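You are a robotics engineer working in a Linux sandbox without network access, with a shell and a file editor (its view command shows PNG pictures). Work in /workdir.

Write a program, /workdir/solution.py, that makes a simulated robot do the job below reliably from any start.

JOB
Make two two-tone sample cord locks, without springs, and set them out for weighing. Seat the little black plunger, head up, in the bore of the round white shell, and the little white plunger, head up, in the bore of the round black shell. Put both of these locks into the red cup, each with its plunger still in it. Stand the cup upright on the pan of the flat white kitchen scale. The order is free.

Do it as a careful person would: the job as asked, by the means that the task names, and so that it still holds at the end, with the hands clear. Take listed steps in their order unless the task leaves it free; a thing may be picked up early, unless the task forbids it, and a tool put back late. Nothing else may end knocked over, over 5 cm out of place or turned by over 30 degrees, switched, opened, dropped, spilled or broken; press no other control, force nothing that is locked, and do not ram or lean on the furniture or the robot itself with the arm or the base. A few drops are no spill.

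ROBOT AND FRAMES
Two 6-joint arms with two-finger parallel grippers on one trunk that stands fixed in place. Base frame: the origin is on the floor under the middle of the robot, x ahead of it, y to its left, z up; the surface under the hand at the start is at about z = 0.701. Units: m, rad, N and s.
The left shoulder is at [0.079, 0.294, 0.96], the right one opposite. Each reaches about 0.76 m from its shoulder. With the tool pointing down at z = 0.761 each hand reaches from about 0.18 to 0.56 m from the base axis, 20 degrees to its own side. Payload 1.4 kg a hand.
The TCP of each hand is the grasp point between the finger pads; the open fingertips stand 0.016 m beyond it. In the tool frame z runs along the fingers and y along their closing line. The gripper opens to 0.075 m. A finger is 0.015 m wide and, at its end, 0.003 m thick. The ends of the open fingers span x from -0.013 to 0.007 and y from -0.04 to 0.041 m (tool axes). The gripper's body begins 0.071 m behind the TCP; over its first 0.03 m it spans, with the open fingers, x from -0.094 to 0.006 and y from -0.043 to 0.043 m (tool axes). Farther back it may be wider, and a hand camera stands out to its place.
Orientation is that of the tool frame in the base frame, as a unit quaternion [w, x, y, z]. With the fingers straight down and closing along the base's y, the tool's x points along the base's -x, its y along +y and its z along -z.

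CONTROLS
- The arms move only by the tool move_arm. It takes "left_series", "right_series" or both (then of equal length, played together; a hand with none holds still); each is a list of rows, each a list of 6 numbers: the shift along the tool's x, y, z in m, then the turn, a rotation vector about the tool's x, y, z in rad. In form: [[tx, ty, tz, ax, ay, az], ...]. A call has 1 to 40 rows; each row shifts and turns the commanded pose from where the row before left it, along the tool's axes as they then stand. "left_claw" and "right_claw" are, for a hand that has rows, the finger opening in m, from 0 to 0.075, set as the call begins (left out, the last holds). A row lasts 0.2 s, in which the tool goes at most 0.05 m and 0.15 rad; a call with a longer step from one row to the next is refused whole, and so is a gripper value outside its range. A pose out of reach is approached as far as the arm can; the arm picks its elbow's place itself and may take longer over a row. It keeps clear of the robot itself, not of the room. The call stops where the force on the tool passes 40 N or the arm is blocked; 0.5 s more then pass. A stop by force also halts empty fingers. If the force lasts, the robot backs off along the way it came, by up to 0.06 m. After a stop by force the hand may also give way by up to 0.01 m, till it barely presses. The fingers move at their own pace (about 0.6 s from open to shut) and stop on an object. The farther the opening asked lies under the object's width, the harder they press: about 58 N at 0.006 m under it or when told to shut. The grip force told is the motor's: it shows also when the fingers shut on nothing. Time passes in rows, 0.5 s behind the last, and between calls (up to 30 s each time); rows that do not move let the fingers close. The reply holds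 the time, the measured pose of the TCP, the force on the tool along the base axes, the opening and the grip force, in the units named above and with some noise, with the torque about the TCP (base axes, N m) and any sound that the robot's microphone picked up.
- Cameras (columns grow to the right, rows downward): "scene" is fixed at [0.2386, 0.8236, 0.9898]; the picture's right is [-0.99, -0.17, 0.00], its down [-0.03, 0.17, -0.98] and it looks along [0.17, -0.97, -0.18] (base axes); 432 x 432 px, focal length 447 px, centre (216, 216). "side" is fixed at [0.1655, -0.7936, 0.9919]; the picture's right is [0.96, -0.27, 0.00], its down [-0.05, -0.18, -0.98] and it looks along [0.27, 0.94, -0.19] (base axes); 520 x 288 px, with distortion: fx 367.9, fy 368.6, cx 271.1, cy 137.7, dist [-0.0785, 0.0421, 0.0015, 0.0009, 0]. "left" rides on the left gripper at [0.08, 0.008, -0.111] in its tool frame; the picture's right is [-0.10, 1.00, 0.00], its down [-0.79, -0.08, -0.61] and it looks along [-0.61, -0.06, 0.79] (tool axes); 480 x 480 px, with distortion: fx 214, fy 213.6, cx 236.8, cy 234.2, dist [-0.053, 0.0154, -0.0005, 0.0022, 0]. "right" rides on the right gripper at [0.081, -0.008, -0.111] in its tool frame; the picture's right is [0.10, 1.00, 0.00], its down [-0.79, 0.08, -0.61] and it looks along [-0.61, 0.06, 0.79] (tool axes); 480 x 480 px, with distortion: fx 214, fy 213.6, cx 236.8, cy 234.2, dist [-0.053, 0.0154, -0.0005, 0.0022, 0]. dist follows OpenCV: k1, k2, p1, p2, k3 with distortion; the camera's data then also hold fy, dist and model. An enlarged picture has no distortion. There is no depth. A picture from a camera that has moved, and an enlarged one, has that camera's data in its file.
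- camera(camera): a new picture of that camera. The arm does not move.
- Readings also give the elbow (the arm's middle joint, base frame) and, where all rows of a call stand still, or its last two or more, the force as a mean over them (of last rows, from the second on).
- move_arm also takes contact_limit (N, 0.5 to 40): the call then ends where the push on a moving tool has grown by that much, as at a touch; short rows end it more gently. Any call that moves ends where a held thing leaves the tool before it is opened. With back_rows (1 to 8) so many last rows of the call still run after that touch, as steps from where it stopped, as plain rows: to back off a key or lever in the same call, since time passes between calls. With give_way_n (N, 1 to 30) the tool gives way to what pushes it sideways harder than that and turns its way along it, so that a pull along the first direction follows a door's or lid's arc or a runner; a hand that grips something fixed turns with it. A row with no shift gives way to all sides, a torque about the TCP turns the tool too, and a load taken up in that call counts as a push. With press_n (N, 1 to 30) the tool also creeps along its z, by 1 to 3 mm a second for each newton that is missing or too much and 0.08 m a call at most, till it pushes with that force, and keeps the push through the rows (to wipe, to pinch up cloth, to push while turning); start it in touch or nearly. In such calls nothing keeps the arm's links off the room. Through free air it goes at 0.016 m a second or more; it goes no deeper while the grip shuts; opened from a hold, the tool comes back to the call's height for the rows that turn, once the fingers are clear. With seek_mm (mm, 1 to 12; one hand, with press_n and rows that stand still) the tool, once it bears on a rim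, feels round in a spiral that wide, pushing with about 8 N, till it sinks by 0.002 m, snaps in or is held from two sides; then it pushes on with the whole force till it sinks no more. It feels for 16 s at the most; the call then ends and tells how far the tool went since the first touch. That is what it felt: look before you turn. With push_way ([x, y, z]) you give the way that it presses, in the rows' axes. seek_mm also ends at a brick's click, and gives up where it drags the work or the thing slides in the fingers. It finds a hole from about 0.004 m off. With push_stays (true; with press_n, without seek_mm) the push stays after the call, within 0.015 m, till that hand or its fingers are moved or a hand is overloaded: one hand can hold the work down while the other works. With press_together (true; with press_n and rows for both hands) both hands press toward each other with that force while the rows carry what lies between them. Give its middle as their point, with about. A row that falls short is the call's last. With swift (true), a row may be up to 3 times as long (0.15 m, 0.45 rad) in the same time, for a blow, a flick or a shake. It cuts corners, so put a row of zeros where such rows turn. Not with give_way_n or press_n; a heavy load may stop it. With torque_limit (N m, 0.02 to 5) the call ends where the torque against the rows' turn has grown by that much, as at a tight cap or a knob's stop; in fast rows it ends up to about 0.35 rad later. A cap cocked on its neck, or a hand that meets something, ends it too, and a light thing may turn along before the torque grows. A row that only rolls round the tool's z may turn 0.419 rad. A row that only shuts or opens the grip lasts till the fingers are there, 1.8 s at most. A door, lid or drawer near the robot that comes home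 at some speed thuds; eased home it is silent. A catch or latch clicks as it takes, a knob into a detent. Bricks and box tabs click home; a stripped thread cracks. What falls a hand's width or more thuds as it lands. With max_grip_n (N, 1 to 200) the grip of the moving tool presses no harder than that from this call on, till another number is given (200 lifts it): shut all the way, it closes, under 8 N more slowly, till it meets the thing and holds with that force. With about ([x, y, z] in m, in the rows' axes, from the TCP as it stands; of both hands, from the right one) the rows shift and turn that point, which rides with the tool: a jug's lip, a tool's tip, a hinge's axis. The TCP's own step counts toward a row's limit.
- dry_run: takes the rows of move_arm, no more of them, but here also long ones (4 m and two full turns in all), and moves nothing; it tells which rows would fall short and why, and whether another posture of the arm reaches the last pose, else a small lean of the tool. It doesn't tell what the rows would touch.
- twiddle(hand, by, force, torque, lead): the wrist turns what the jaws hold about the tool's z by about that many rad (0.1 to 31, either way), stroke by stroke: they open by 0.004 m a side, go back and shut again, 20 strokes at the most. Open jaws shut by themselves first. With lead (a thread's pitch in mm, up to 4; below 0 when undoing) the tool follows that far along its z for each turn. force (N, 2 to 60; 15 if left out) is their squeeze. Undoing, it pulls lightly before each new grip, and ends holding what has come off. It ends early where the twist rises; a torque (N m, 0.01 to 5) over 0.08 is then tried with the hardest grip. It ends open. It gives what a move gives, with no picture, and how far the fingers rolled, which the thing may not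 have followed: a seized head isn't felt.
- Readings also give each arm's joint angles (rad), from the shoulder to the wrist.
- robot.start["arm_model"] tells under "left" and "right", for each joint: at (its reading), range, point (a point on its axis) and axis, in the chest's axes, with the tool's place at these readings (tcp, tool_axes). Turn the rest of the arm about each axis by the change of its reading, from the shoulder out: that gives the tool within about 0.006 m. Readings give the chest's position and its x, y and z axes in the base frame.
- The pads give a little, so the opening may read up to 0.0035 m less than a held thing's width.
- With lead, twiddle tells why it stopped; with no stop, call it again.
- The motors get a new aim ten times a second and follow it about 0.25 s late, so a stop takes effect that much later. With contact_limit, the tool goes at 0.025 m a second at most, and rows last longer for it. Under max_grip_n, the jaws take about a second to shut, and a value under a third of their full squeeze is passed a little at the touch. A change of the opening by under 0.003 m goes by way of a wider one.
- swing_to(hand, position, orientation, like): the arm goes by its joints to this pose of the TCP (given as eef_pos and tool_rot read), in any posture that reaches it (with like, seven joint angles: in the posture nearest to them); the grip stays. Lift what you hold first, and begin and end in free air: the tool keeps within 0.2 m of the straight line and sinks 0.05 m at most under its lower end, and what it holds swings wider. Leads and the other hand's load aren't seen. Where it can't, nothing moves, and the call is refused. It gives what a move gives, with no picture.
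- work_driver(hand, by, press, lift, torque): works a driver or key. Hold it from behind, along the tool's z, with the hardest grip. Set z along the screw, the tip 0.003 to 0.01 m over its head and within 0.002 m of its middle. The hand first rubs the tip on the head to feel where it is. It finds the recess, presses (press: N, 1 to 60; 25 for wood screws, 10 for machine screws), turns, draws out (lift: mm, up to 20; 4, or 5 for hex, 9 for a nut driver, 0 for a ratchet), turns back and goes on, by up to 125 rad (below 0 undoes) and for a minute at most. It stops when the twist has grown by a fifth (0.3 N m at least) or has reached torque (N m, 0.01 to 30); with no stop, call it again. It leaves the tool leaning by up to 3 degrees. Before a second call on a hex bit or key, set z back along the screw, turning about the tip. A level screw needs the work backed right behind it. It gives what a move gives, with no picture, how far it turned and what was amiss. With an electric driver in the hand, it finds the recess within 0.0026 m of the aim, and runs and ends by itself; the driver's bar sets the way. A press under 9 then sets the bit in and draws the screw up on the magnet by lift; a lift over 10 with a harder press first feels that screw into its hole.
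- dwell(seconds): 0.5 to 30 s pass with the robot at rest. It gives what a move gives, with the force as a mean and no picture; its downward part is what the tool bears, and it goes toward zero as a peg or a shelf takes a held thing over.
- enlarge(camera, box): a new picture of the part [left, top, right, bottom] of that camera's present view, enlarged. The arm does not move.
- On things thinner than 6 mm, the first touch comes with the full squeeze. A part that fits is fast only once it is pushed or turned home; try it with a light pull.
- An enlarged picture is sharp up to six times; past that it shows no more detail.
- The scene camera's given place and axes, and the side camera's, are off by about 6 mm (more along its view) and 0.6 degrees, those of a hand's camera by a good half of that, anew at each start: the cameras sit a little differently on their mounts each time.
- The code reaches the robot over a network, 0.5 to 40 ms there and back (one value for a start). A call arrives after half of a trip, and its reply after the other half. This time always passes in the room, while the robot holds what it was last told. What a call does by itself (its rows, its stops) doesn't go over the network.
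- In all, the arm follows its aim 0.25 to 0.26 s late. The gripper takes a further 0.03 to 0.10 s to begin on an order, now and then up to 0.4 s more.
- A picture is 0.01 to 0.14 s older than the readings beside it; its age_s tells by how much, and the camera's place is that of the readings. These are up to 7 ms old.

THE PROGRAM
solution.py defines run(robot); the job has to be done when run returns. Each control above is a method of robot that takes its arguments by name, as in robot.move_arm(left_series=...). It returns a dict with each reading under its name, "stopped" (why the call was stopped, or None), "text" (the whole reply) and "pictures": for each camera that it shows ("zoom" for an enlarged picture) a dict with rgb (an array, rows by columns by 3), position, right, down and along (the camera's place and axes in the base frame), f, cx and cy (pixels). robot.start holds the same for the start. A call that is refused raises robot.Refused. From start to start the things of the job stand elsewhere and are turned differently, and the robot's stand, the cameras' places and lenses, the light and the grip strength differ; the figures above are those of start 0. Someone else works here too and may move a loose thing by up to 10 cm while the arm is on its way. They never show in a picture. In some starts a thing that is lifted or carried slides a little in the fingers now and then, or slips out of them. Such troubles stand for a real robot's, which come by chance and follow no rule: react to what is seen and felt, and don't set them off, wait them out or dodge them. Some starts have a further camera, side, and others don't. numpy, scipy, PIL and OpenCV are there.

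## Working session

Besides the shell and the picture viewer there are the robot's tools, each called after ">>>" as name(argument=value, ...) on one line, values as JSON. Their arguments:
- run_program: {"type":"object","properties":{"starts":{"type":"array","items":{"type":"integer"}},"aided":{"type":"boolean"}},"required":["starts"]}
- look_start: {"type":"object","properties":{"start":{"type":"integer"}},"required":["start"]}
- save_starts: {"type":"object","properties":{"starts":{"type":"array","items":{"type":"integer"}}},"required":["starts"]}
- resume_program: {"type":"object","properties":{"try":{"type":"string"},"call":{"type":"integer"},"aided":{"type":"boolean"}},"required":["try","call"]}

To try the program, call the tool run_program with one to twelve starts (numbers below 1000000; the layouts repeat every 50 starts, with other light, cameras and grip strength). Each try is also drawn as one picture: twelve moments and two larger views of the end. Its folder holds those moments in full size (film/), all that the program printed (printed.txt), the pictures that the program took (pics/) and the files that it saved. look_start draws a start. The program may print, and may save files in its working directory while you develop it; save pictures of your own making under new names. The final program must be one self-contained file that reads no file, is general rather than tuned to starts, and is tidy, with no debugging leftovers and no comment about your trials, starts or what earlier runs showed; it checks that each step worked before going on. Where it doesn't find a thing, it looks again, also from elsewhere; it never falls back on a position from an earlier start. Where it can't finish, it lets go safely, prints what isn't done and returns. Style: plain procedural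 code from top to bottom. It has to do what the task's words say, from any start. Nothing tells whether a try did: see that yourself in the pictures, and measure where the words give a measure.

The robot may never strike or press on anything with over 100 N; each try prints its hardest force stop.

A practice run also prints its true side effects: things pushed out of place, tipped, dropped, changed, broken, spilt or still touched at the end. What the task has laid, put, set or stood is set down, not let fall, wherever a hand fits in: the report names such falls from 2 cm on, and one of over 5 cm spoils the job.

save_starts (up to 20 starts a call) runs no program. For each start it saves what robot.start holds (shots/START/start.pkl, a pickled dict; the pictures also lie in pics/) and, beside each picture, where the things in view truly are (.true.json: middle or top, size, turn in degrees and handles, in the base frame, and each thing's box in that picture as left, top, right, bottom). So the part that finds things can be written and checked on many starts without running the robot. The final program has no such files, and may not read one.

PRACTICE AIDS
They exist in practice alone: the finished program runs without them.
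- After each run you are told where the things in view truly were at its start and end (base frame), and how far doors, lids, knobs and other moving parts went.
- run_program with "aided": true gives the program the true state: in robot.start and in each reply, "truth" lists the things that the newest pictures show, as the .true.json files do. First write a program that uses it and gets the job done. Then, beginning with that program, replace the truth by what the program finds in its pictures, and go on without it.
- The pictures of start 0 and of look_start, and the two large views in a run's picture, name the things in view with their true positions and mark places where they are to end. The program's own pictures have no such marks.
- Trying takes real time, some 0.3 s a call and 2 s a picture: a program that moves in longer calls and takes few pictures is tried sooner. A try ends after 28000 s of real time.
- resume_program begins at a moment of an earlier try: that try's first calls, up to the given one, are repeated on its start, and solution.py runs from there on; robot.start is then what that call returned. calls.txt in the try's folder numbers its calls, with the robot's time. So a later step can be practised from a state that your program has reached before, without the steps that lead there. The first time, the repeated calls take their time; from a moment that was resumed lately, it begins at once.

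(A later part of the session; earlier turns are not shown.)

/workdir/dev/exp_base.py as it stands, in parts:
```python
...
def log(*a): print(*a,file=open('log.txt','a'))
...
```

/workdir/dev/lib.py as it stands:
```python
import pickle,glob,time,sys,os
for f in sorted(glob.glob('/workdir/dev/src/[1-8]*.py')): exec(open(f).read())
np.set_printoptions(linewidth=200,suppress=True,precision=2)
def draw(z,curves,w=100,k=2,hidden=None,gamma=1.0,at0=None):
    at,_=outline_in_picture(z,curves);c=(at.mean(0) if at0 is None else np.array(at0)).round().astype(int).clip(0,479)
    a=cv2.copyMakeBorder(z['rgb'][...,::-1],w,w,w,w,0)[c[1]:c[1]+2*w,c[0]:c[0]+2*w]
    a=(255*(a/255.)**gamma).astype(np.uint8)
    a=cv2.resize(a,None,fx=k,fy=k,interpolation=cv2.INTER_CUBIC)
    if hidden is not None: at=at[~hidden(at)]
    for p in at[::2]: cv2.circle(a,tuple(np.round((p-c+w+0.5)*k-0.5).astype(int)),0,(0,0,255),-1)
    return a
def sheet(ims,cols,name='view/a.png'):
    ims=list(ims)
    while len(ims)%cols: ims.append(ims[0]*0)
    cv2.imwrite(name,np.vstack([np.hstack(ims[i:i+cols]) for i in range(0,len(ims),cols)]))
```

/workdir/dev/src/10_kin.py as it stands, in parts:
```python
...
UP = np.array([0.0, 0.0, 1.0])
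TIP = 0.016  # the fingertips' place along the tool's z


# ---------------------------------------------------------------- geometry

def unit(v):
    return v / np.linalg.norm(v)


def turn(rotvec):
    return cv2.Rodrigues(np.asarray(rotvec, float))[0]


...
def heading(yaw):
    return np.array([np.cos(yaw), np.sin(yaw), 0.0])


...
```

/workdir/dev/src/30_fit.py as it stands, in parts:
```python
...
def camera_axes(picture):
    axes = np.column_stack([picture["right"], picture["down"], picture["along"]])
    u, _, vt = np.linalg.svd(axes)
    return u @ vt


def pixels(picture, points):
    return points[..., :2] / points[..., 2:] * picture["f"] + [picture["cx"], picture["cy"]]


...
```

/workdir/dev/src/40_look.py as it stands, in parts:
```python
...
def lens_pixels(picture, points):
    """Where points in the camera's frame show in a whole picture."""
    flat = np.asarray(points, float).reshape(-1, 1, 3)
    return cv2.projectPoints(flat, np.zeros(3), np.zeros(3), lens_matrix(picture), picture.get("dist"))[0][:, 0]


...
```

View /workdir/view/a.png

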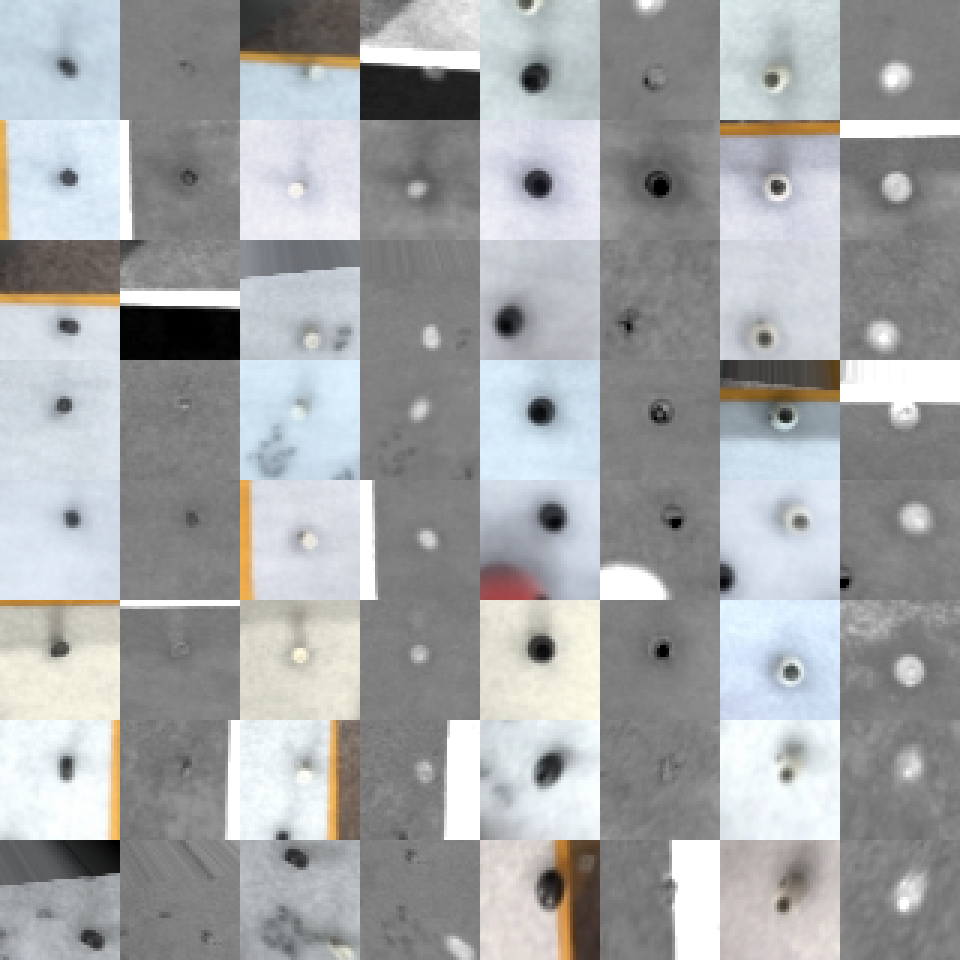

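```bash
cd /workdir; cat > dev/src/50_scene.py <<'E'


# ---------------------------------------------------------------- finding things in wide pictures

CELL = 0.002
CORNER = np.array([0.1, -0.5])
GRID = CORNER + CELL * np.stack(np.mgrid[:400, :500], axis=-1)


def top_view(picture, height):
    """A wide picture's colours (as logarithms) on a level plane, and which cells it shows."""
    local = (np.dstack([GRID, np.full(GRID.shape[:2], TABLE + height)]) - picture["eye"]) @ picture["axes"]
    local[..., 2] = np.maximum(local[..., 2], 1e-3)
    across, down = np.moveaxis(pixels(picture, local).astype(np.float32), -1, 0)
    rgb = cv2.GaussianBlur(picture["rgb"].astype(np.float32), (0, 0), 0.5)
    colour = cv2.remap(rgb, across, down, cv2.INTER_LINEAR, borderMode=cv2.BORDER_REPLICATE)
    seen = cv2.remap(picture["open"].astype(np.uint8), across, down, cv2.INTER_NEAREST) > 0
    return cv2.GaussianBlur(np.log(colour + 4), (0, 0), 0.6), seen


def shades(colour):
    """Brightness, warmth and redness."""
    red, green, blue = np.moveaxis(colour, -1, 0)
    return (red + green + blue) / 3, (red + green) / 2 - blue, red - green


def disc(radius):
    size = 2 * int(round(radius / CELL)) + 1
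    return cv2.getStructuringElement(cv2.MORPH_ELLIPSE, (size, size))


def mean_within(values, radius):
    return cv2.filter2D(values.astype(np.float32), -1, disc(radius) / np.float32(disc(radius).sum()))


def greyish(colour, seen):
    """The cells that are light and grey, as the mat is."""
    light, warmth, redness = shades(colour)
    grey = seen & (np.abs(warmth) < 0.35) & (np.abs(redness) < 0.25)
    return grey & (light > np.percentile(light[grey], 90) - 0.8) if grey.any() else grey


def bare_mat(picture):
    """The cells that show smooth, light grey ground."""
    colour, seen = top_view(picture, 0.0)
    return greyish(colour, seen) & (np.hypot(*np.gradient(cv2.GaussianBlur(shades(colour)[0], (0, 0), 0.8))) < 0.035), seen


def small_blobs(picture, tone):
    """Places of small black or white things on the mat, the clearest first."""
    colour, seen = top_view(picture, 0.008)
    light, warmth, _ = shades(colour)
    grey = greyish(colour, seen)
    if tone == "black":
        contrast = cv2.morphologyEx(light, cv2.MORPH_BLACKHAT, disc(0.018)) / 0.6
    else:
        usable = ndimage.binary_erosion(grey)
        ground = mean_within(warmth * usable, 0.024) / (mean_within(usable, 0.024) + 1e-6)
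        contrast = np.where(usable, np.minimum(warmth - ground, 0.09), 0) / 0.025
    contrast = cv2.GaussianBlur(contrast * seen, (0, 0), 1.3)
    on_mat = mean_within(grey, 0.035) > 0.35 * mean_within(seen, 0.035)
    peaks = (contrast == cv2.dilate(contrast, disc(0.014))) & (contrast > 1) & on_mat
    blobs = []
    for row, column in np.argwhere(peaks):
        near = np.s_[max(row - 10, 0):row + 11, max(column - 10, 0):column + 11]
        labels, _ = ndimage.label(contrast[near] > 0.5 * contrast[row, column])
        blob = labels == labels[min(row, 10), min(column, 10)]
        if blob.sum() < 200:
            blobs.append((contrast[row, column], np.r_[GRID[near][blob].mean(axis=0), TABLE + 0.008]))
    return sorted(blobs, key=lambda blob: -blob[0])


def edge_field(colour, seen, blur):
    """Edges as doubled directions, the strong ones counting little more than the weak."""
    dx, dy = np.gradient(colour, axis=(0, 1))
    size = np.sqrt((dx ** 2 + dy ** 2).sum(axis=2))
    scale = seen / (size ** 2 + 0.04 ** 2)
    return [cv2.GaussianBlur(part.sum(axis=2) * scale, (0, 0), blur).astype(np.float32) for part in (dx ** 2 - dy ** 2, 2 * dx * dy)]


def match_outline(field, points, normals):
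    """For each cell, how well a flat outline round it lies on edges."""
    cells = np.round(points / CELL).astype(int)
    half = np.abs(cells).max()
    score = 0
    for part, weights in zip(field, (normals[:, 0] ** 2 - normals[:, 1] ** 2, 2 * normals[:, 0] * normals[:, 1])):
        kernel = np.zeros((2 * half + 1, 2 * half + 1), np.float32)
        np.add.at(kernel, tuple((cells + half).T), weights / len(points))
        score = score + cv2.filter2D(part, -1, kernel, borderType=cv2.BORDER_CONSTANT)
    return score


def best_cell(score):
    cell = np.unravel_index(score.argmax(), score.shape)
    return float(score[cell]), GRID[cell]


def spot_bowl(picture):
    """How clearly the steel bowl's rim shows, and its middle."""
    field = edge_field(*top_view(picture, BOWL_HEIGHT), 1.5)
    angles = np.linspace(0, 2 * np.pi, 200, endpoint=False)
    circle = np.column_stack([np.cos(angles), np.sin(angles)])
    return max((best_cell(match_outline(field, circle * BOWL * size, circle)) for size in (0.92, 0.96, 1.0, 1.04, 1.08)),
               key=lambda found: found[0])


def spot_box(picture):
    """Places on which the blue box stands."""
    inside = True
    for height in (0.0, BOX_HEIGHT):
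        colour, seen = top_view(picture, height)
        inside = inside & seen & (shades(colour)[2] < -0.5)
    return GRID[::5, ::5][cv2.morphologyEx(inside.astype(np.uint8), cv2.MORPH_OPEN, disc(0.002))[::5, ::5] > 0]


def spot_cups(picture):
    """The middles of red things of the cup's size that stand on the mat, the likeliest first."""
    colour, seen = top_view(picture, CUP_HEIGHT)
    _, warmth, redness = shades(colour)
    red = ndimage.binary_fill_holes(seen & (redness > 0.45) & (redness > 0.9 * warmth))
    grey = greyish(colour, seen)
    labels, count = ndimage.label(red)
    depth = ndimage.distance_transform_edt(red) * CELL
    cups = []
    for label in range(1, count + 1):
        blob = labels == label
        radius, middle = best_cell(depth * blob)
        if 0.5 * CUP < radius < 1.3 * CUP and blob.sum() * CELL ** 2 < 9 * CUP ** 2:
            around = ndimage.binary_dilation(blob, iterations=10) & ~blob & seen
            cups.append((grey[around].mean() - abs(radius / CUP - 1), np.r_[middle, TABLE + CUP_HEIGHT]))
    return sorted((cup for cup in cups if cup[0] > 0), key=lambda cup: -cup[0])


def rectangle(length, width, count):
    """Points and normals along the straight sides of a rectangle round the origin."""
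    points, normals = [], []
    for normal in np.array([[1, 0], [0, 1], [-1, 0], [0, -1]]):
        side = normal[::-1] * np.linspace(-0.42, 0.42, count)[:, None] + normal / 2
        points.append(side * [length, width])
        normals.append(np.tile(normal, (count, 1)))
    return np.vstack(points), np.vstack(normals)


def spot_scale(picture):
    """How clearly the scale shows, its middle, and the heading from its display to its pan."""
    colour, seen = top_view(picture, SCALE_HEIGHT)
    field = edge_field(colour, seen, 2.0)
    grey = mean_within(greyish(colour, seen), 0.07)
    points, normals = rectangle(SCALE_LENGTH, SCALE_WIDTH, 40)
    found = []
    for yaw in np.arange(0, np.pi, np.pi / 36):
        flat = turn([0, 0, yaw])[:2, :2]
        for size in (0.93, 1.0, 1.07):
            found.append(best_cell(match_outline(field, size * points @ flat.T, normals @ flat.T) * (grey > 0.8)) + (yaw,))
    score, middle, yaw = max(found, key=lambda match: match[0])
    marks = cv2.morphologyEx(shades(colour)[0], cv2.MORPH_BLACKHAT, disc(0.014)) * seen
    along, across = np.moveaxis((GRID - middle) @ turn([0, 0, yaw])[:2, :2], -1, 0)
    ends = [marks[(np.abs(along - end * 0.082) < 0.016) & (np.abs(across) < 0.07)].sum() for end in (-1, 1)]
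    return score, np.r_[middle, TABLE + SCALE_HEIGHT], yaw if ends[0] > ends[1] else yaw - np.pi
E
python3 - <<'E'
import re
p='/workdir/dev/src/10_kin.py';s=open(p).read()
s=s.replace("TIP = 0.016  # the fingertips' place along the tool's z\n","""TIP = 0.016  # the fingertips' place along the tool's z

TABLE = 0.701
CUP, CUP_HEIGHT = 0.0405, 0.065  # radius and height of the rim
BOWL, BOWL_HEIGHT = 0.106, 0.06
BOX_HEIGHT = 0.078
SCALE_LENGTH, SCALE_WIDTH, SCALE_HEIGHT = 0.22, 0.17, 0.018
""")
open(p,'w').write(s)
E
cat > dev/t10.py <<'E'
exec(open('/workdir/dev/lib.py').read())
V=pickle.load(open('dev/views.pkl','rb'))
L=pickle.load(open('dev/layouts.pkl','rb'))
for s in sorted(V):
    parts=[np.array(t['centre']) for t in L[s] if t['name'] in('cord lock plunger','cord lock shell')]
    cup=[np.array(t['centre']) for t in L[s] if 'cup' in t['name']][0][:2];pan=[np.array(t['top']) for t in L[s] if 'pan' in t['name']][0][:2]
    for i,p in enumerate(V[s]):
        o=f'{s}:{i} ';t0=time.time()
        for tone in('black','white'):
            o+=tone[0]+' '
            for c,P in small_blobs(p,tone)[:7]:
                d=[np.linalg.norm((P-q)[:2]) for q in parts];k=np.argmin(d)
                o+=('%.1f%s '%(c,'abcd'[k] if d[k]<0.045 else ''))
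        o+='| '+' '.join('%.2f %s'%(c,(1000*(P[:2]-cup)).round().astype(int)) for c,P in spot_cups(p))
        if i%2:
            c,P=spot_bowl(p);o+=' | bowl %.2f %s'%(c,(1000*(P-pan)).round().astype(int))
            c,P,y=spot_scale(p);o+=' | sc %.2f %s %d'%(c,(1000*(P+0.018*heading(y))[:2]-1000*pan).round().astype(int),np.degrees(y))
        print(o,'%.1f'%(time.time()-t0) if s==0 else '')
E
python3 dev/t10.py
```

```text
0:0 b 3.4c 2.4 1.9 1.9a 1.6 1.1d 1.1 w 3.0 3.0 2.8d 2.4 2.4 2.2b 1.9 | 0.77 [-12   4] 0.5
0:1 b 1.6 1.5 1.5 1.4 1.1 1.1 1.1 w 3.6 3.6 3.6 3.6 3.5 3.5 3.2 | 0.79 [-6  2] | bowl 0.50 [-160  196] | sc 0.51 [-18   8] 0 8.8
0:2 b 2.4c 1.5 1.5a 1.4 1.4 1.1d 1.1 w 3.4 3.1 3.0 2.9 2.8 2.7 2.7d | 0.73 [  0 -18] 0.5
0:3 b 1.6 1.4 1.3 1.3 1.2 1.2 1.2 w 3.6 3.5 3.5 3.5 3.5 3.4 3.3 |  | bowl 0.44 [-72 -42] | sc 0.58 [ -6 -22] -4 8.8
1:0 b 3.0c 2.4 1.9a 1.5 1.3 1.2 1.2 w 2.7d 2.6 2.4 2.1 2.1b 2.0 1.9 | 0.60 [16  4] 
1:1 b 1.9 1.6 1.5 1.4 1.1 w 3.4 3.4 3.4 3.3 3.2 3.1 3.1 | 0.70 [16 -6] | bowl 0.61 [-134  198] | sc 0.31 [32  0] 0 
1:2 b 2.9c 1.4a 1.4 1.4 1.3 1.2 1.2 w 3.6 3.6 3.5 3.5 3.4 3.3 3.3 |  
1:3 b 1.4 1.3 1.3 1.2 1.1 w 3.6 3.5 3.5 3.5 3.4 3.4 3.4 | 0.73 [18  8] | bowl 0.48 [-108 -266] | sc 0.36 [  6 -24] -4 
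2:0 b 3.0c 2.4 1.8 1.8a 1.5 1.4 1.3 w 3.0b 2.2 1.9d 1.8 1.6 1.6 1.5 | 0.79 [10  2] 
2:1 b 3.4c 2.3 1.7 1.6 1.4 1.3 w 3.3 3.3 3.3 3.2 3.0 2.9 2.8 | 0.65 [10 -4] | bowl 0.72 [-146  198] | sc 0.48 [32 -2] 0 
2:2 b 2.3c 1.8a 1.5 1.3 1.2 1.2 1.2 w 2.8d 2.6 2.5 2.5b 2.4 2.4 2.3 | 0.59 [-42 -18] 
2:3 b 1.4 1.4 1.3 1.2 1.2 1.2 1.2 w 3.0 2.9 2.8 2.6 2.5 2.5 2.5 | 0.17 [-40 -74] | bowl 0.43 [-118 -274] | sc 0.53 [-82  10] 95 
3:0 b 3.4c 2.4 1.7a 1.4b 1.3 1.2d w 2.6b 2.5d 1.7 1.7 1.6 1.5 1.5 | 0.45 [ -8 -20] 
3:1 b 2.0 1.5 1.2 1.2 1.1 1.1 w 3.3 3.2 3.2 3.1 2.7 2.6 2.6 | 0.68 [2 0] | bowl 0.64 [-142  186] | sc 0.55 [-4  0] 0 
3:2 b 3.3c 1.9a 1.6 1.4 1.3 w 3.0 2.8 2.7 2.6 2.5 2.5 2.4 | 0.62 [-28 -24] 
3:3 b 1.6 1.6 1.4 1.3 1.1 1.1 1.0 w 3.5 3.3 3.2 3.2 3.2 2.8 2.7 |  | bowl 0.50 [-132 -276] | sc 0.61 [-36 -34] 0 
4:0 b 3.1c 2.4 2.3 1.9a 1.8 1.4 1.3d w 2.9 2.5 2.4 2.3 2.0 1.9 1.9b |  
4:1 b 1.6 1.4 1.2 1.2 1.1 1.0 w 3.6 3.6 3.6 3.5 3.5 3.5 3.2 | 0.79 [ 6 -3] | bowl 0.48 [-136  190] | sc 0.45 [18  0] 0 
4:2 b 2.3c 1.4a 1.2 1.1 1.1 1.0 w 3.4 3.3 3.2 3.1 3.1 2.0 1.9 | 0.75 [-10  21] 
4:3 b 1.7 1.5 1.5 1.3 1.3 1.1 1.1 w 3.5 3.5 3.4 3.3 3.0 2.9 2.9 |  | bowl 0.45 [-102 -266] | sc 0.52 [-10   8] 5 
5:0 b 3.4c 2.3 1.9 1.6 1.5a 1.3 1.3 w 3.2 2.6 2.5 2.5b 2.5 2.4 2.4 | 0.75 [ 12 -16] 
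5:1 b 2.2 2.0a 1.4 1.4 1.3 1.2 1.1 w 3.6 3.5 3.4 3.4 3.4 3.3 3.2 | 0.87 [18 -6] | bowl 0.73 [-126  194] | sc 0.39 [ 32 -12] 0 
5:2 b 3.6c 1.6a 1.5 1.4 1.1 1.1 1.1 w 3.4 3.3 3.2 3.1 3.1 2.9 2.8 | 0.75 [-14  -4] 
5:3 b 1.6 1.5 1.4 1.4 1.4 1.3 1.3 w 3.6 3.5 3.5 3.5 3.3 3.2 3.2 |  | bowl 0.46 [ -80 -246] | sc 0.60 [-20 -10] 5 
6:0 b 2.4 1.8c 1.6a 1.5 1.2 1.1 1.1 w 3.6 3.6 3.6 3.1 2.9 2.8d 2.7 | 0.35 [ 21 -13] 
6:1 b 3.7c 1.7 1.7 1.5 1.4 1.3 1.2 w 3.5 3.4 3.4 3.3 3.1 3.0 2.7 | 0.72 [ 19 -11] | bowl 0.55 [-114  188] | sc 0.28 [  40 -202] 130 
6:2 b 2.4c 2.0 1.5a 1.5 1.4 1.3 1.2 w 3.5 3.5 3.4 3.3 3.2 3.2 3.1 |  
6:3 b 1.6 1.5 1.3 1.2 1.2 1.1 1.1 w 3.6 3.6 3.5 3.4 3.3 3.3 3.2 | 0.72 [29 15] | bowl 0.46 [ -70 -266] | sc 0.33 [  53 -490] 20 
7:0 b 3.4c 2.0a 1.4d 1.3 1.1 1.0 w 2.9 2.6 2.6 2.4b 2.2 2.2 1.7 | 0.77 [-14  -2] 
7:1 b 1.6 1.2 1.1 w 3.6 3.6 3.6 3.6 3.6 3.5 3.5 | 0.81 [-4  4] | bowl 0.58 [-150  188] | sc 0.52 [-20   2] 0 
7:2 b 2.9c 2.0 1.5 1.4a 1.2 1.1 1.1 w 3.0 3.0 3.0 2.9 2.8 2.8 2.5 | 0.75 [-10  -6] 
7:3 b 1.7 1.3 1.3 1.3 1.3 1.3 1.3 w 3.6 3.6 3.6 3.5 3.4 3.4 3.3 |  | bowl 0.44 [-106 -242] | sc 0.62 [-20 -16] 0 
8:0 b 3.0c 1.8 1.4 1.3a 1.2 1.2 1.1 w 3.3 3.0 2.8d 2.7 2.5 2.5 2.4 |  
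8:1 b 1.4 1.4 1.3 1.0 w 3.6 3.6 3.5 3.5 3.5 3.5 3.5 | 0.77 [-16   6] | bowl 0.42 [-164  192] | sc 0.50 [-32   8] 0 
8:2 b 2.9c 2.0a 1.2 1.2 1.1 1.1 1.1 w 3.1 3.1 2.9 2.6 2.5b 2.4 2.3 | 0.76 [-8 10] 
8:3 b 1.8 1.6 1.5 1.4 1.2 w 3.6 3.5 3.4 3.3 3.2 2.7 2.7 |  | bowl 0.45 [-104 -268] | sc 0.53 [-12   0] 0 
9:0 b 2.4c 2.4 1.8a 1.2 1.2d 1.2 1.1 w 3.5 2.8b 2.7b 2.4 2.4 2.3d 2.1 | 0.94 [5 4] 
9:1 b 2.6 2.3 1.8 1.7 1.6 1.6 1.5 w 3.5 3.5 3.4 3.3 3.3 3.1 2.9 |  | bowl 0.70 [-140  198] | sc 0.43 [18 18] 5 
9:2 b 3.6c 1.8 1.5 1.4 1.4a 1.3 1.2 w 3.4 3.0 3.0 2.8 2.4 2.3 2.1 | 0.87 [-13   4] 
9:3 b 1.6 1.3 1.2 1.2 1.2 1.2 1.2 w 3.5 3.4 3.3 3.3 3.2 3.0 2.9 |  | bowl 0.41 [-84 -24] | sc 0.56 [-22  -2] 5 
27:0 b 1.5 1.4 1.3a w 3.3 2.2d 2.1 2.1 1.9 1.8 1.8 | 0.13 [-200  396] 
27:1 b 2.5c 1.7 1.7a 1.6 1.4 1.2 1.2 w 3.6 3.5 3.4 3.2 3.2 3.2 3.0 | 0.58 [-24  20] | bowl 0.32 [ 38 348] | sc 0.43 [114 364] 0 
27:2 b 1.7 1.7b 1.3 1.2 1.2 w 3.0 2.7 2.5b 1.8a 1.8 1.4 1.4 | 0.49 [-82 -48] 0.39 [-178  186] 
27:3 b 2.4c 1.9a 1.8 1.7 1.6 1.6 1.6 w 3.6 3.6 3.5 3.2 3.2 3.2 3.2 | 0.55 [-42 -34] | bowl 0.39 [-24  24] | sc 0.57 [-26 -18] -90 
31:0 b 1.8a 1.8c 1.7 1.6 1.5 1.3 1.3 w 2.4d 1.8 1.7 1.6 1.6 1.5 1.5 |  
31:1 b 2.2c 2.1 2.0a 1.8 1.8 1.5 1.4 w 3.5 3.5 3.3 3.2 3.2 3.1 3.0d | 0.59 [-2  8] | bowl 0.48 [192 160] | sc 0.39 [140 376] 0 
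31:2 b 1.8 1.8 1.5 1.1a 1.1 1.1 1.0 w 3.5 3.5 2.3 2.1 2.1 1.7 1.7 |  
31:3 b 1.9 1.7b 1.4 1.4 1.4 1.3 1.2 w 3.6 3.4 3.3 3.3 2.7 2.6 2.6b | 0.40 [34 18] | bowl 0.37 [18 44] | sc 0.57 [34  4] -90 
```

```bash
cd /workdir; python3 - <<'E'
exec(open('/workdir/dev/lib.py').read())
ims=[]
for s,i,c in ((31,3,(0.59,-0.29)),(9,1,(0.655,0.075)),(1,1,(0.72,0.06))):
    e=pickle.load(open(f'runs/022_start{s}/log.pkl','rb'))[i];out=0
    X,Y=np.meshgrid(c[0]+np.arange(-300,300)*0.0005,c[1]+np.arange(-300,300)*0.0005,indexing='ij')
    for p in e['tiles']:
        l=(np.dstack([X,Y,X*0+0.719])-p['position'])@camera_axes(p);at=pixels(p,l).astype(np.float32)
        out=np.maximum(out,cv2.remap(p['rgb'],at[...,0],at[...,1],cv2.INTER_LINEAR))
    ims.append(out[...,::-1])
sheet(ims,3)
E
```

```text
(no output)
```

View /workdir/view/a.png

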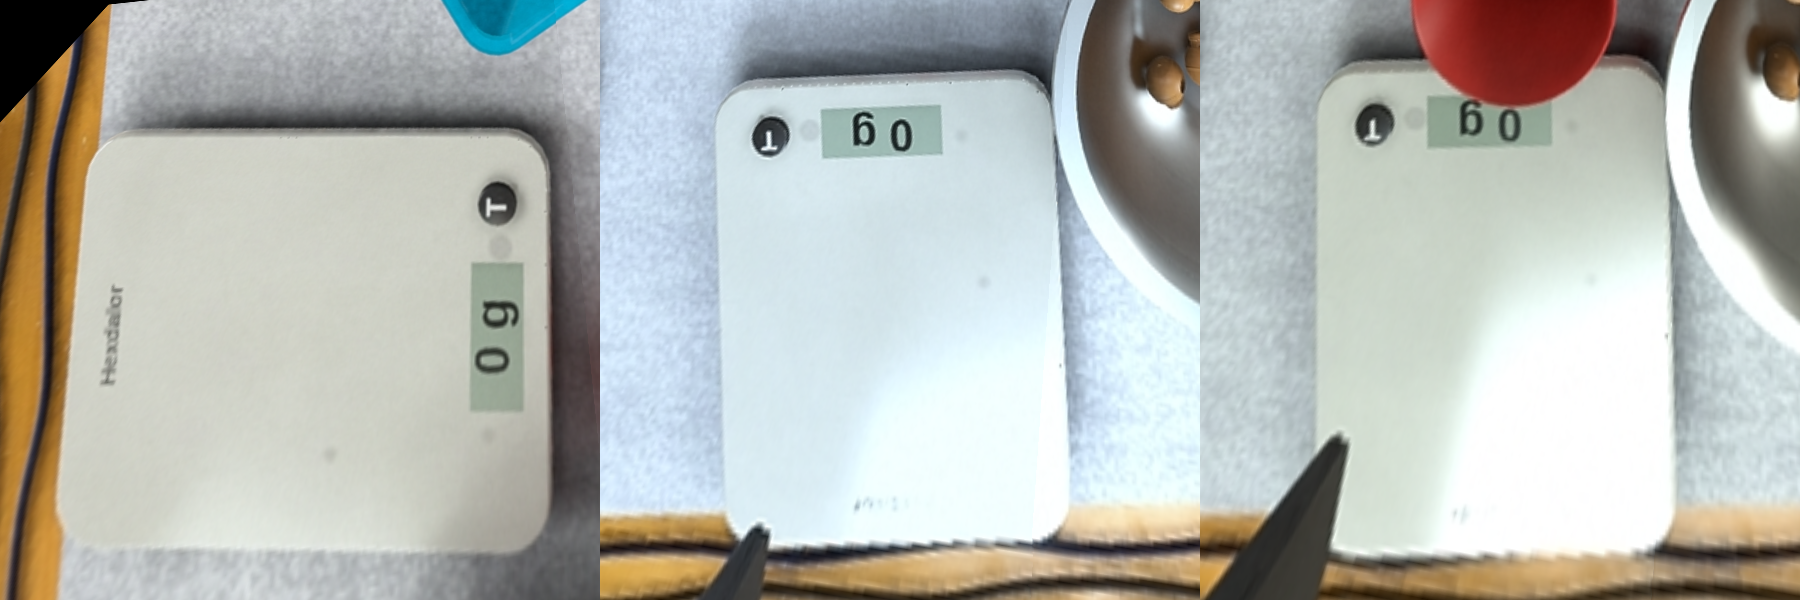

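```bash
cd /workdir; python3 - <<'E'
p='/workdir/dev/src/50_scene.py';s=open(p).read()
a=s.index('def small_blobs');b=s.index('def edge_field')
s=s[:a]+'''def small_blobs(picture, tone, height=0.008):
    """Small black or white things on grey ground, as (clearness, place), the clearest first."""
    colour, seen = top_view(picture, height)
    light, warmth, _ = shades(colour)
    grey = ndimage.binary_erosion(greyish(colour, seen))
    if tone == "black":
        level = -cv2.GaussianBlur(light, (0, 0), 0.8) / 0.55
        peaks = seen & (level == cv2.dilate(level, disc(0.006)))
    else:
        level = cv2.GaussianBlur(warmth * grey, (0, 0), 1.2) / (cv2.GaussianBlur(grey.astype(np.float32), (0, 0), 1.2) + 1e-6) / 0.02
        peaks = ndimage.binary_erosion(grey) & (level == cv2.dilate(np.where(grey, level, -np.inf).astype(np.float32), disc(0.004)))
    angles = np.linspace(0, 2 * np.pi, 24, endpoint=False)
    around = np.round(11 * np.column_stack([np.cos(angles), np.sin(angles)])).astype(int)
    blobs = []
    for cell in np.argwhere(peaks[12:-12, 12:-12]) + 12:
        spots = tuple((cell + around).T)
        if grey[spots].sum() < 9:
            continue
        ground = np.percentile(level[spots][grey[spots]], 85)
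        clearness = level[tuple(cell)] - ground
        if clearness > 1:
            near = np.s_[cell[0] - 10:cell[0] + 11, cell[1] - 10:cell[1] + 11]
            labels, _ = ndimage.label((level[near] > ground + 0.5 * clearness) & (seen if tone == "black" else grey)[near])
            blobs.append((clearness, np.r_[GRID[near][labels == labels[10, 10]].mean(axis=0), TABLE + height]))
    blobs.sort(key=lambda blob: -blob[0])
    return [blob for index, blob in enumerate(blobs) if all(np.linalg.norm(blob[1] - other[1]) > 0.012 for other in blobs[:index])]


'''+s[b:]
a=s.index('def match_outline');b=s.index('def best_cell')
s=s[:a]+'''def doubled(normals):
    return normals[..., 0] ** 2 - normals[..., 1] ** 2, 2 * normals[..., 0] * normals[..., 1]


'''+s[b:]
a=s.index('def spot_bowl');b=s.index('def spot_box')
s=s[:a]+'''def spot_bowl(picture):
    """How clearly the steel bowl's rim shows, and its middle."""
    colour, seen = top_view(picture, BOWL_HEIGHT)
    _, warmth, redness = shades(colour)
    likely = (mean_within(seen & (redness < -0.4), 0.09) < 0.01) & (mean_within(seen & (warmth > 0.4), 0.07) > 0.05)
    offsets = CELL * np.stack(np.mgrid[-60:61, -60:61], axis=-1)
    distance = np.linalg.norm(offsets, axis=2) + 1e-9
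    field, found = edge_field(colour, seen, 1.0), []
    for radius in BOWL * np.arange(0.9, 1.11, 0.025):
        rim = np.exp(-0.5 * ((distance - radius) / CELL) ** 2)
        kernels = [np.float32(part * rim / rim.sum()) for part in doubled(offsets / distance[..., None])]
        score = sum(cv2.filter2D(part, -1, kernel, borderType=cv2.BORDER_CONSTANT) for part, kernel in zip(field, kernels))
        found.append(best_cell(score * likely) + (radius,))
    return max(found, key=lambda match: match[0])


'''+s[b:]
a=s.index('def spot_scale')
s=s[:a]+'''def spot_scale(picture):
    """How clearly the scale shows, its middle, and the heading from its display to its pan.

    Each black spot is tried as the tare button, with the scale's edges and its display round it."""
    field = edge_field(*top_view(picture, SCALE_HEIGHT), 1.5)
    body, display = rectangle(SCALE_LENGTH, SCALE_WIDTH, 24), rectangle(0.024, 0.06, 10)
    points = np.vstack([body[0], display[0] + [BUTTON[0], 0]]) - BUTTON
    normals = np.vstack([body[1], display[1]])
    best = (0.0, None, 0.0)
    for _, button in small_blobs(picture, "black", SCALE_HEIGHT)[:12]:
        for yaw in np.arange(-np.pi, np.pi, 0.035):
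            flat = turn([0, 0, yaw])[:2, :2]
            sizes = np.array([[along, across] for along in (0.9, 0.95, 1.0, 1.05, 1.1) for across in (0.92, 1.0, 1.08)])
            cells = np.moveaxis((button[:2] + (points * sizes[:, None]) @ flat.T - CORNER) / CELL, -1, 0)
            score = sum(ndimage.map_coordinates(part, cells, order=0) * weights
                        for part, weights in zip(field, doubled(normals @ flat.T))).mean(axis=1).max()
            if score > best[0]:
                best = (score, button - np.r_[flat @ BUTTON, 0], yaw)
    return best
'''
open(p,'w').write(s)
p='/workdir/dev/src/10_kin.py';s=open(p).read()
s=s.replace("0.22, 0.17, 0.018\n","0.22, 0.17, 0.018\nBUTTON = np.array([-0.085, -0.057])  # the tare button, ahead of and left of the scale's middle\n")
open(p,'w').write(s)
p='/workdir/dev/t10.py';s=open(p).read()
s=s.replace("c,P=spot_bowl(p);o+=' | bowl %.2f %s'%(c,","c,P,r=spot_bowl(p);o+=' | bowl %.2f %d %s'%(c,1000*r,").replace("c,P,y=spot_scale(p);","c,P,y=spot_scale(p);P=np.zeros(3) if P is None else P;").replace("""        o+='| '+' '.join""","""        if 0: o+='| '+' '.join""")
open(p,'w').write(s)
E
python3 dev/t10.py
```

```text
0:0 b 4.1c 2.4 2.3a 2.0 1.6 1.3d 1.1 w 8.1 2.8b  0.2
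0:1 b 2.1 1.8 1.7 1.7 1.5 1.5 1.4 w 2.8 1.6  | bowl 0.53 95 [-158  196] | sc 0.48 [-13  10] 0 1.5
0:2 b 2.8c 2.7 2.0 1.9a 1.9 1.7 1.6 w 3.0d 2.7b  0.1
0:3 b 2.1 1.7 1.7 1.7 1.6 1.6 1.6 w 2.8 1.1  | bowl 0.37 113 [ -18 -458] | sc 0.55 [  1 -14] -3 1.5
1:0 b 3.5c 2.3a 2.3 1.6 1.5 1.4 1.3d w 1.2  
1:1 b 2.4 1.9 1.8 1.7 1.6 1.2 1.1 w 1.1  | bowl 0.62 100 [-134  198] | sc 0.35 [24 -9] -1 
1:2 b 3.5c 1.7a 1.7 1.7 1.6 1.6 1.4 w 4.3d 2.4  
1:3 b 1.9 1.8 1.7 1.5 1.3 1.2 1.1 w 1.3  | bowl 0.34 106 [ -26 -454] | sc 0.36 [17 -6] -5 
2:0 b 3.5c 2.4 2.3 2.2a 1.4 1.2 1.2 w 4.3b  
2:1 b 4.6c 2.0 1.7 1.5 1.4 1.4 1.3 w 3.3  | bowl 0.74 98 [-146  200] | sc 0.46 [21 -6] 0 
2:2 b 2.6 2.5c 2.3 2.3a 2.0 1.8 1.2d w 3.4b 1.3  
2:3 b 2.3 2.1 1.5 1.3 1.2 1.2 1.2 w 1.9 1.8  | bowl 0.39 106 [ -78 -500] | sc 0.50 [-127 -265] -143 
3:0 b 4.3c 2.3 2.1a 1.6d 1.4 1.3 1.3b w 3.8b  
3:1 b 2.3 1.9 1.8 1.7 1.5 1.4 1.4 w  | bowl 0.70 95 [-140  186] | sc 0.51 [0 1] -1 
3:2 b 4.1c 2.3a 2.1 2.0 1.9 1.7 1.2 w 3.0b 1.3  
3:3 b 1.9 1.8 1.6 1.6 1.4 1.4 1.4 w 2.7  | bowl 0.44 98 [ -98 -488] | sc 0.55 [-24 -26] -1 
4:0 b 3.7c 2.5 2.3 2.3a 1.5d 1.5 1.0 w 1.6b  
4:1 b 1.9 1.6 1.4 1.3 1.3 1.2 1.2 w  | bowl 0.49 98 [-138  190] | sc 0.49 [9 0] 0 
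4:2 b 2.6c 1.8a 1.7 1.7 1.4 1.3 1.3 w  
4:3 b 2.0 1.4 1.4 1.3 1.2 1.2 1.2 w  | bowl 0.38 103 [ -58 -492] | sc 0.50 [-8  6] 0 
5:0 b 4.3c 2.4 1.9 1.9a 1.6 1.5d 1.4 w 8.6 6.0 3.5b  
5:1 b 2.7a 2.3 2.0 1.5 1.4 1.3 1.3 w  | bowl 0.74 100 [-126  194] | sc 0.42 [ 26 -19] -3 
5:2 b 4.4c 2.6 2.5 2.0a 2.0 1.6 1.6 w 3.0b  
5:3 b 2.0 1.8 1.8 1.8 1.7 1.7 1.6 w  | bowl 0.38 103 [ -66 -490] | sc 0.58 [-12  -8] 0 
6:0 b 2.5 2.1a 1.6 1.5d 1.2 1.2 1.1 w 3.1b 1.8  
6:1 b 4.5c 2.5 1.9 1.7 1.6 1.2 1.2 w 1.1  | bowl 0.56 108 [-110  196] | sc 0.28 [ 26 -30] -5 
6:2 b 2.8c 2.6 2.3 2.1 2.0a 1.6 1.5 w 4.2d 3.4 2.8b 1.1  
6:3 b 1.8 1.8 1.4 1.3 1.3 1.2 1.1 w 3.7b  | bowl 0.33 95 [   2 -462] | sc 0.35 [41  8] -3 
7:0 b 4.2c 2.7a 2.2d 1.6 1.6 1.4d w 7.9 3.2b 1.2  
7:1 b 1.9 1.5 1.5 1.3 1.2 1.1 1.0 w 3.0 1.7 1.1  | bowl 0.67 95 [-148  186] | sc 0.55 [-11   3] -1 
7:2 b 3.6c 2.1 1.9 1.7a 1.6 1.6 1.5 w 3.3b  
7:3 b 2.0 1.9 1.9 1.8 1.8 1.8 1.7 w 2.4 1.8  | bowl 0.37 95 [ -92 -472] | sc 0.55 [-10 -12] -3 
8:0 b 3.6c 2.0 1.7a 1.5 1.4 1.2d w 2.6 2.3b  
8:1 b 1.4 1.4 1.4 1.3 1.3 1.2 1.2 w 4.4 2.6  | bowl 0.43 95 [-162  190] | sc 0.49 [-27   8] -1 
8:2 b 3.6c 2.6 2.5a 2.3 1.7 1.7 1.6 w 3.3b  
8:3 b 2.2 2.1 2.1 2.1 2.1 2.0 1.7 w  | bowl 0.36 98 [ -70 -484] | sc 0.54 [-9  4] 0 
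9:0 b 2.9c 2.3 2.2a 1.9 1.6d 1.1 1.0 w 13.1b 3.6b 1.1 1.1 1.0  
9:1 b 2.3 1.9 1.8 1.6 1.6 1.5 1.4 w  | bowl 0.78 95 [-140  198] | sc 0.47 [13 12] 2 
9:2 b 4.3c 2.3 1.8 1.7 1.6 1.5 1.5a w 2.4b 1.3  
9:3 b 2.1 2.1 1.9 1.7 1.5 1.4 1.2 w 1.1  | bowl 0.31 95 [ -18 -440] | sc 0.54 [-15   0] 0 
27:0 b 1.7a 1.5 1.4 1.2 1.2 1.1 w 6.7 2.8d 1.4b  
27:1 b 2.8c 2.1a 1.8 1.8 1.7 1.6 1.5 w 10.3 3.9d 2.2b  | bowl 0.24 103 [-30 160] | sc 0.35 [-5 12] -89 
27:2 b 2.9b 1.9 1.6 1.3 w  
27:3 b 2.9c 2.4a 2.1 1.8 1.8 1.8 1.7 w 2.6d 1.3  | bowl 0.28 98 [-48 -20] | sc 0.54 [-26 -19] -95 
31:0 b 3.1c 2.2a 1.8 1.6 1.6 1.6 1.6 w 3.5d 2.4  
31:1 b 3.6c 3.1 2.7 2.6a 2.5 1.9 1.7 w 4.6d 3.6b  | bowl 0.49 100 [192 160] | sc 0.23 [101 186] -9 
31:2 b 2.9 2.9 2.7 2.0 1.7 1.6 1.3 w  
31:3 b 2.8 2.5 2.1 2.0 1.9b 1.7 1.6 w 6.0 3.7b  | bowl 0.32 98 [284 168] | sc 0.53 [31 14] -91 
```

```bash
cd /workdir; python3 - <<'E'
exec(open('/workdir/dev/lib.py').read())
L=pickle.load(open('dev/layouts.pkl','rb'))
tot=0
H=np.arange(0.03,0.09,0.003);RR=np.arange(0.085,0.125,0.002);DX=np.arange(-0.158,-0.13,0.004);DY=np.arange(0.178,0.204,0.004)
ang=np.linspace(0,2*np.pi,100,endpoint=False);c=np.c_[np.cos(ang),np.sin(ang),0*ang]
for s in range(0,26):
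    p=pickle.load(open(f'shots/{s}/start.pkl','rb'))['pictures']['scene'];pan=[np.array(t['top']) for t in L[s] if 'pan' in t['name']][0]
    g=cv2.GaussianBlur(np.log(p['rgb'].astype(np.float32)+4),(0,0),1.0);m=np.sqrt((np.array(np.gradient(g,axis=(0,1)))**2).sum((0,3)));m=np.minimum(m,0.15)
    h,r,dx,dy=np.meshgrid(H,RR,DX,DY,indexing='ij')
    P=np.stack([pan[0]+dx,pan[1]+dy,0.701+h],-1)[...,None,:]+r[...,None,None]*c
    l=(P-p['position'])@camera_axes(p);at=lens_pixels(p,l).reshape(l.shape[:-1]+(2,)) if 0 else pixels(p,l)
    tot=tot+ndimage.map_coordinates(m,[at[...,1],at[...,0]],order=1).mean(-1)
i=np.unravel_index(tot.argmax(),tot.shape);print(H[i[0]],RR[i[1]],DX[i[2]],DY[i[3]]);print(tot.max((2,3))[6:16,2:14])
E
cat > dev/t11.py <<'E'
exec(open('/workdir/dev/lib.py').read())
V=pickle.load(open('dev/views.pkl','rb'));ims=[]
for s,i in [map(int,a.split(':')) for a in sys.argv[1:]]:
    p=V[s][i];c,seen=top_view(p,0.008);a=np.ascontiguousarray(((np.exp(c)-4).clip(0,255)*seen[...,None]).astype(np.uint8)[...,::-1])
    for tone,col in(('black',(0,0,255)),('white',(0,200,0))):
        for cl,P in small_blobs(p,tone):
            v,u=((P[:2]-CORNER)/CELL).round().astype(int);cv2.circle(a,(int(u),int(v)),9,col,1);cv2.putText(a,'%.1f'%cl,(int(u)+9,int(v)),0,0.3,col,1)
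    ims.append(a)
sheet(ims,3)
E
python3 dev/t11.py 0:0 0:2 5:0 8:2 31:1 31:3
```

```text
0.06300000000000003 0.09500000000000001 -0.146 0.198
[[2.19 2.17 2.18 2.26 2.19 2.25 2.22 2.14 2.   1.93 1.89 1.84]
 [2.24 2.24 2.23 2.26 2.26 2.33 2.27 2.11 2.03 1.96 1.89 1.84]
 [2.29 2.28 2.31 2.31 2.35 2.33 2.24 2.16 2.08 2.   1.92 1.85]
 [2.33 2.36 2.39 2.4  2.43 2.34 2.26 2.18 2.11 2.   1.96 1.88]
 [2.41 2.48 2.47 2.52 2.48 2.4  2.31 2.23 2.12 2.02 1.94 1.91]
 [2.49 2.54 2.55 2.59 2.54 2.46 2.35 2.24 2.15 2.01 1.91 1.82]
 [2.52 2.55 2.59 2.59 2.52 2.46 2.32 2.21 2.09 1.99 1.91 1.83]
 [2.54 2.55 2.56 2.49 2.43 2.33 2.25 2.13 2.05 1.95 1.86 1.82]
 [2.49 2.48 2.47 2.43 2.32 2.25 2.18 2.06 1.98 1.9  1.83 1.79]
 [2.47 2.45 2.39 2.34 2.29 2.17 2.09 2.   1.95 1.86 1.83 1.82]]
```

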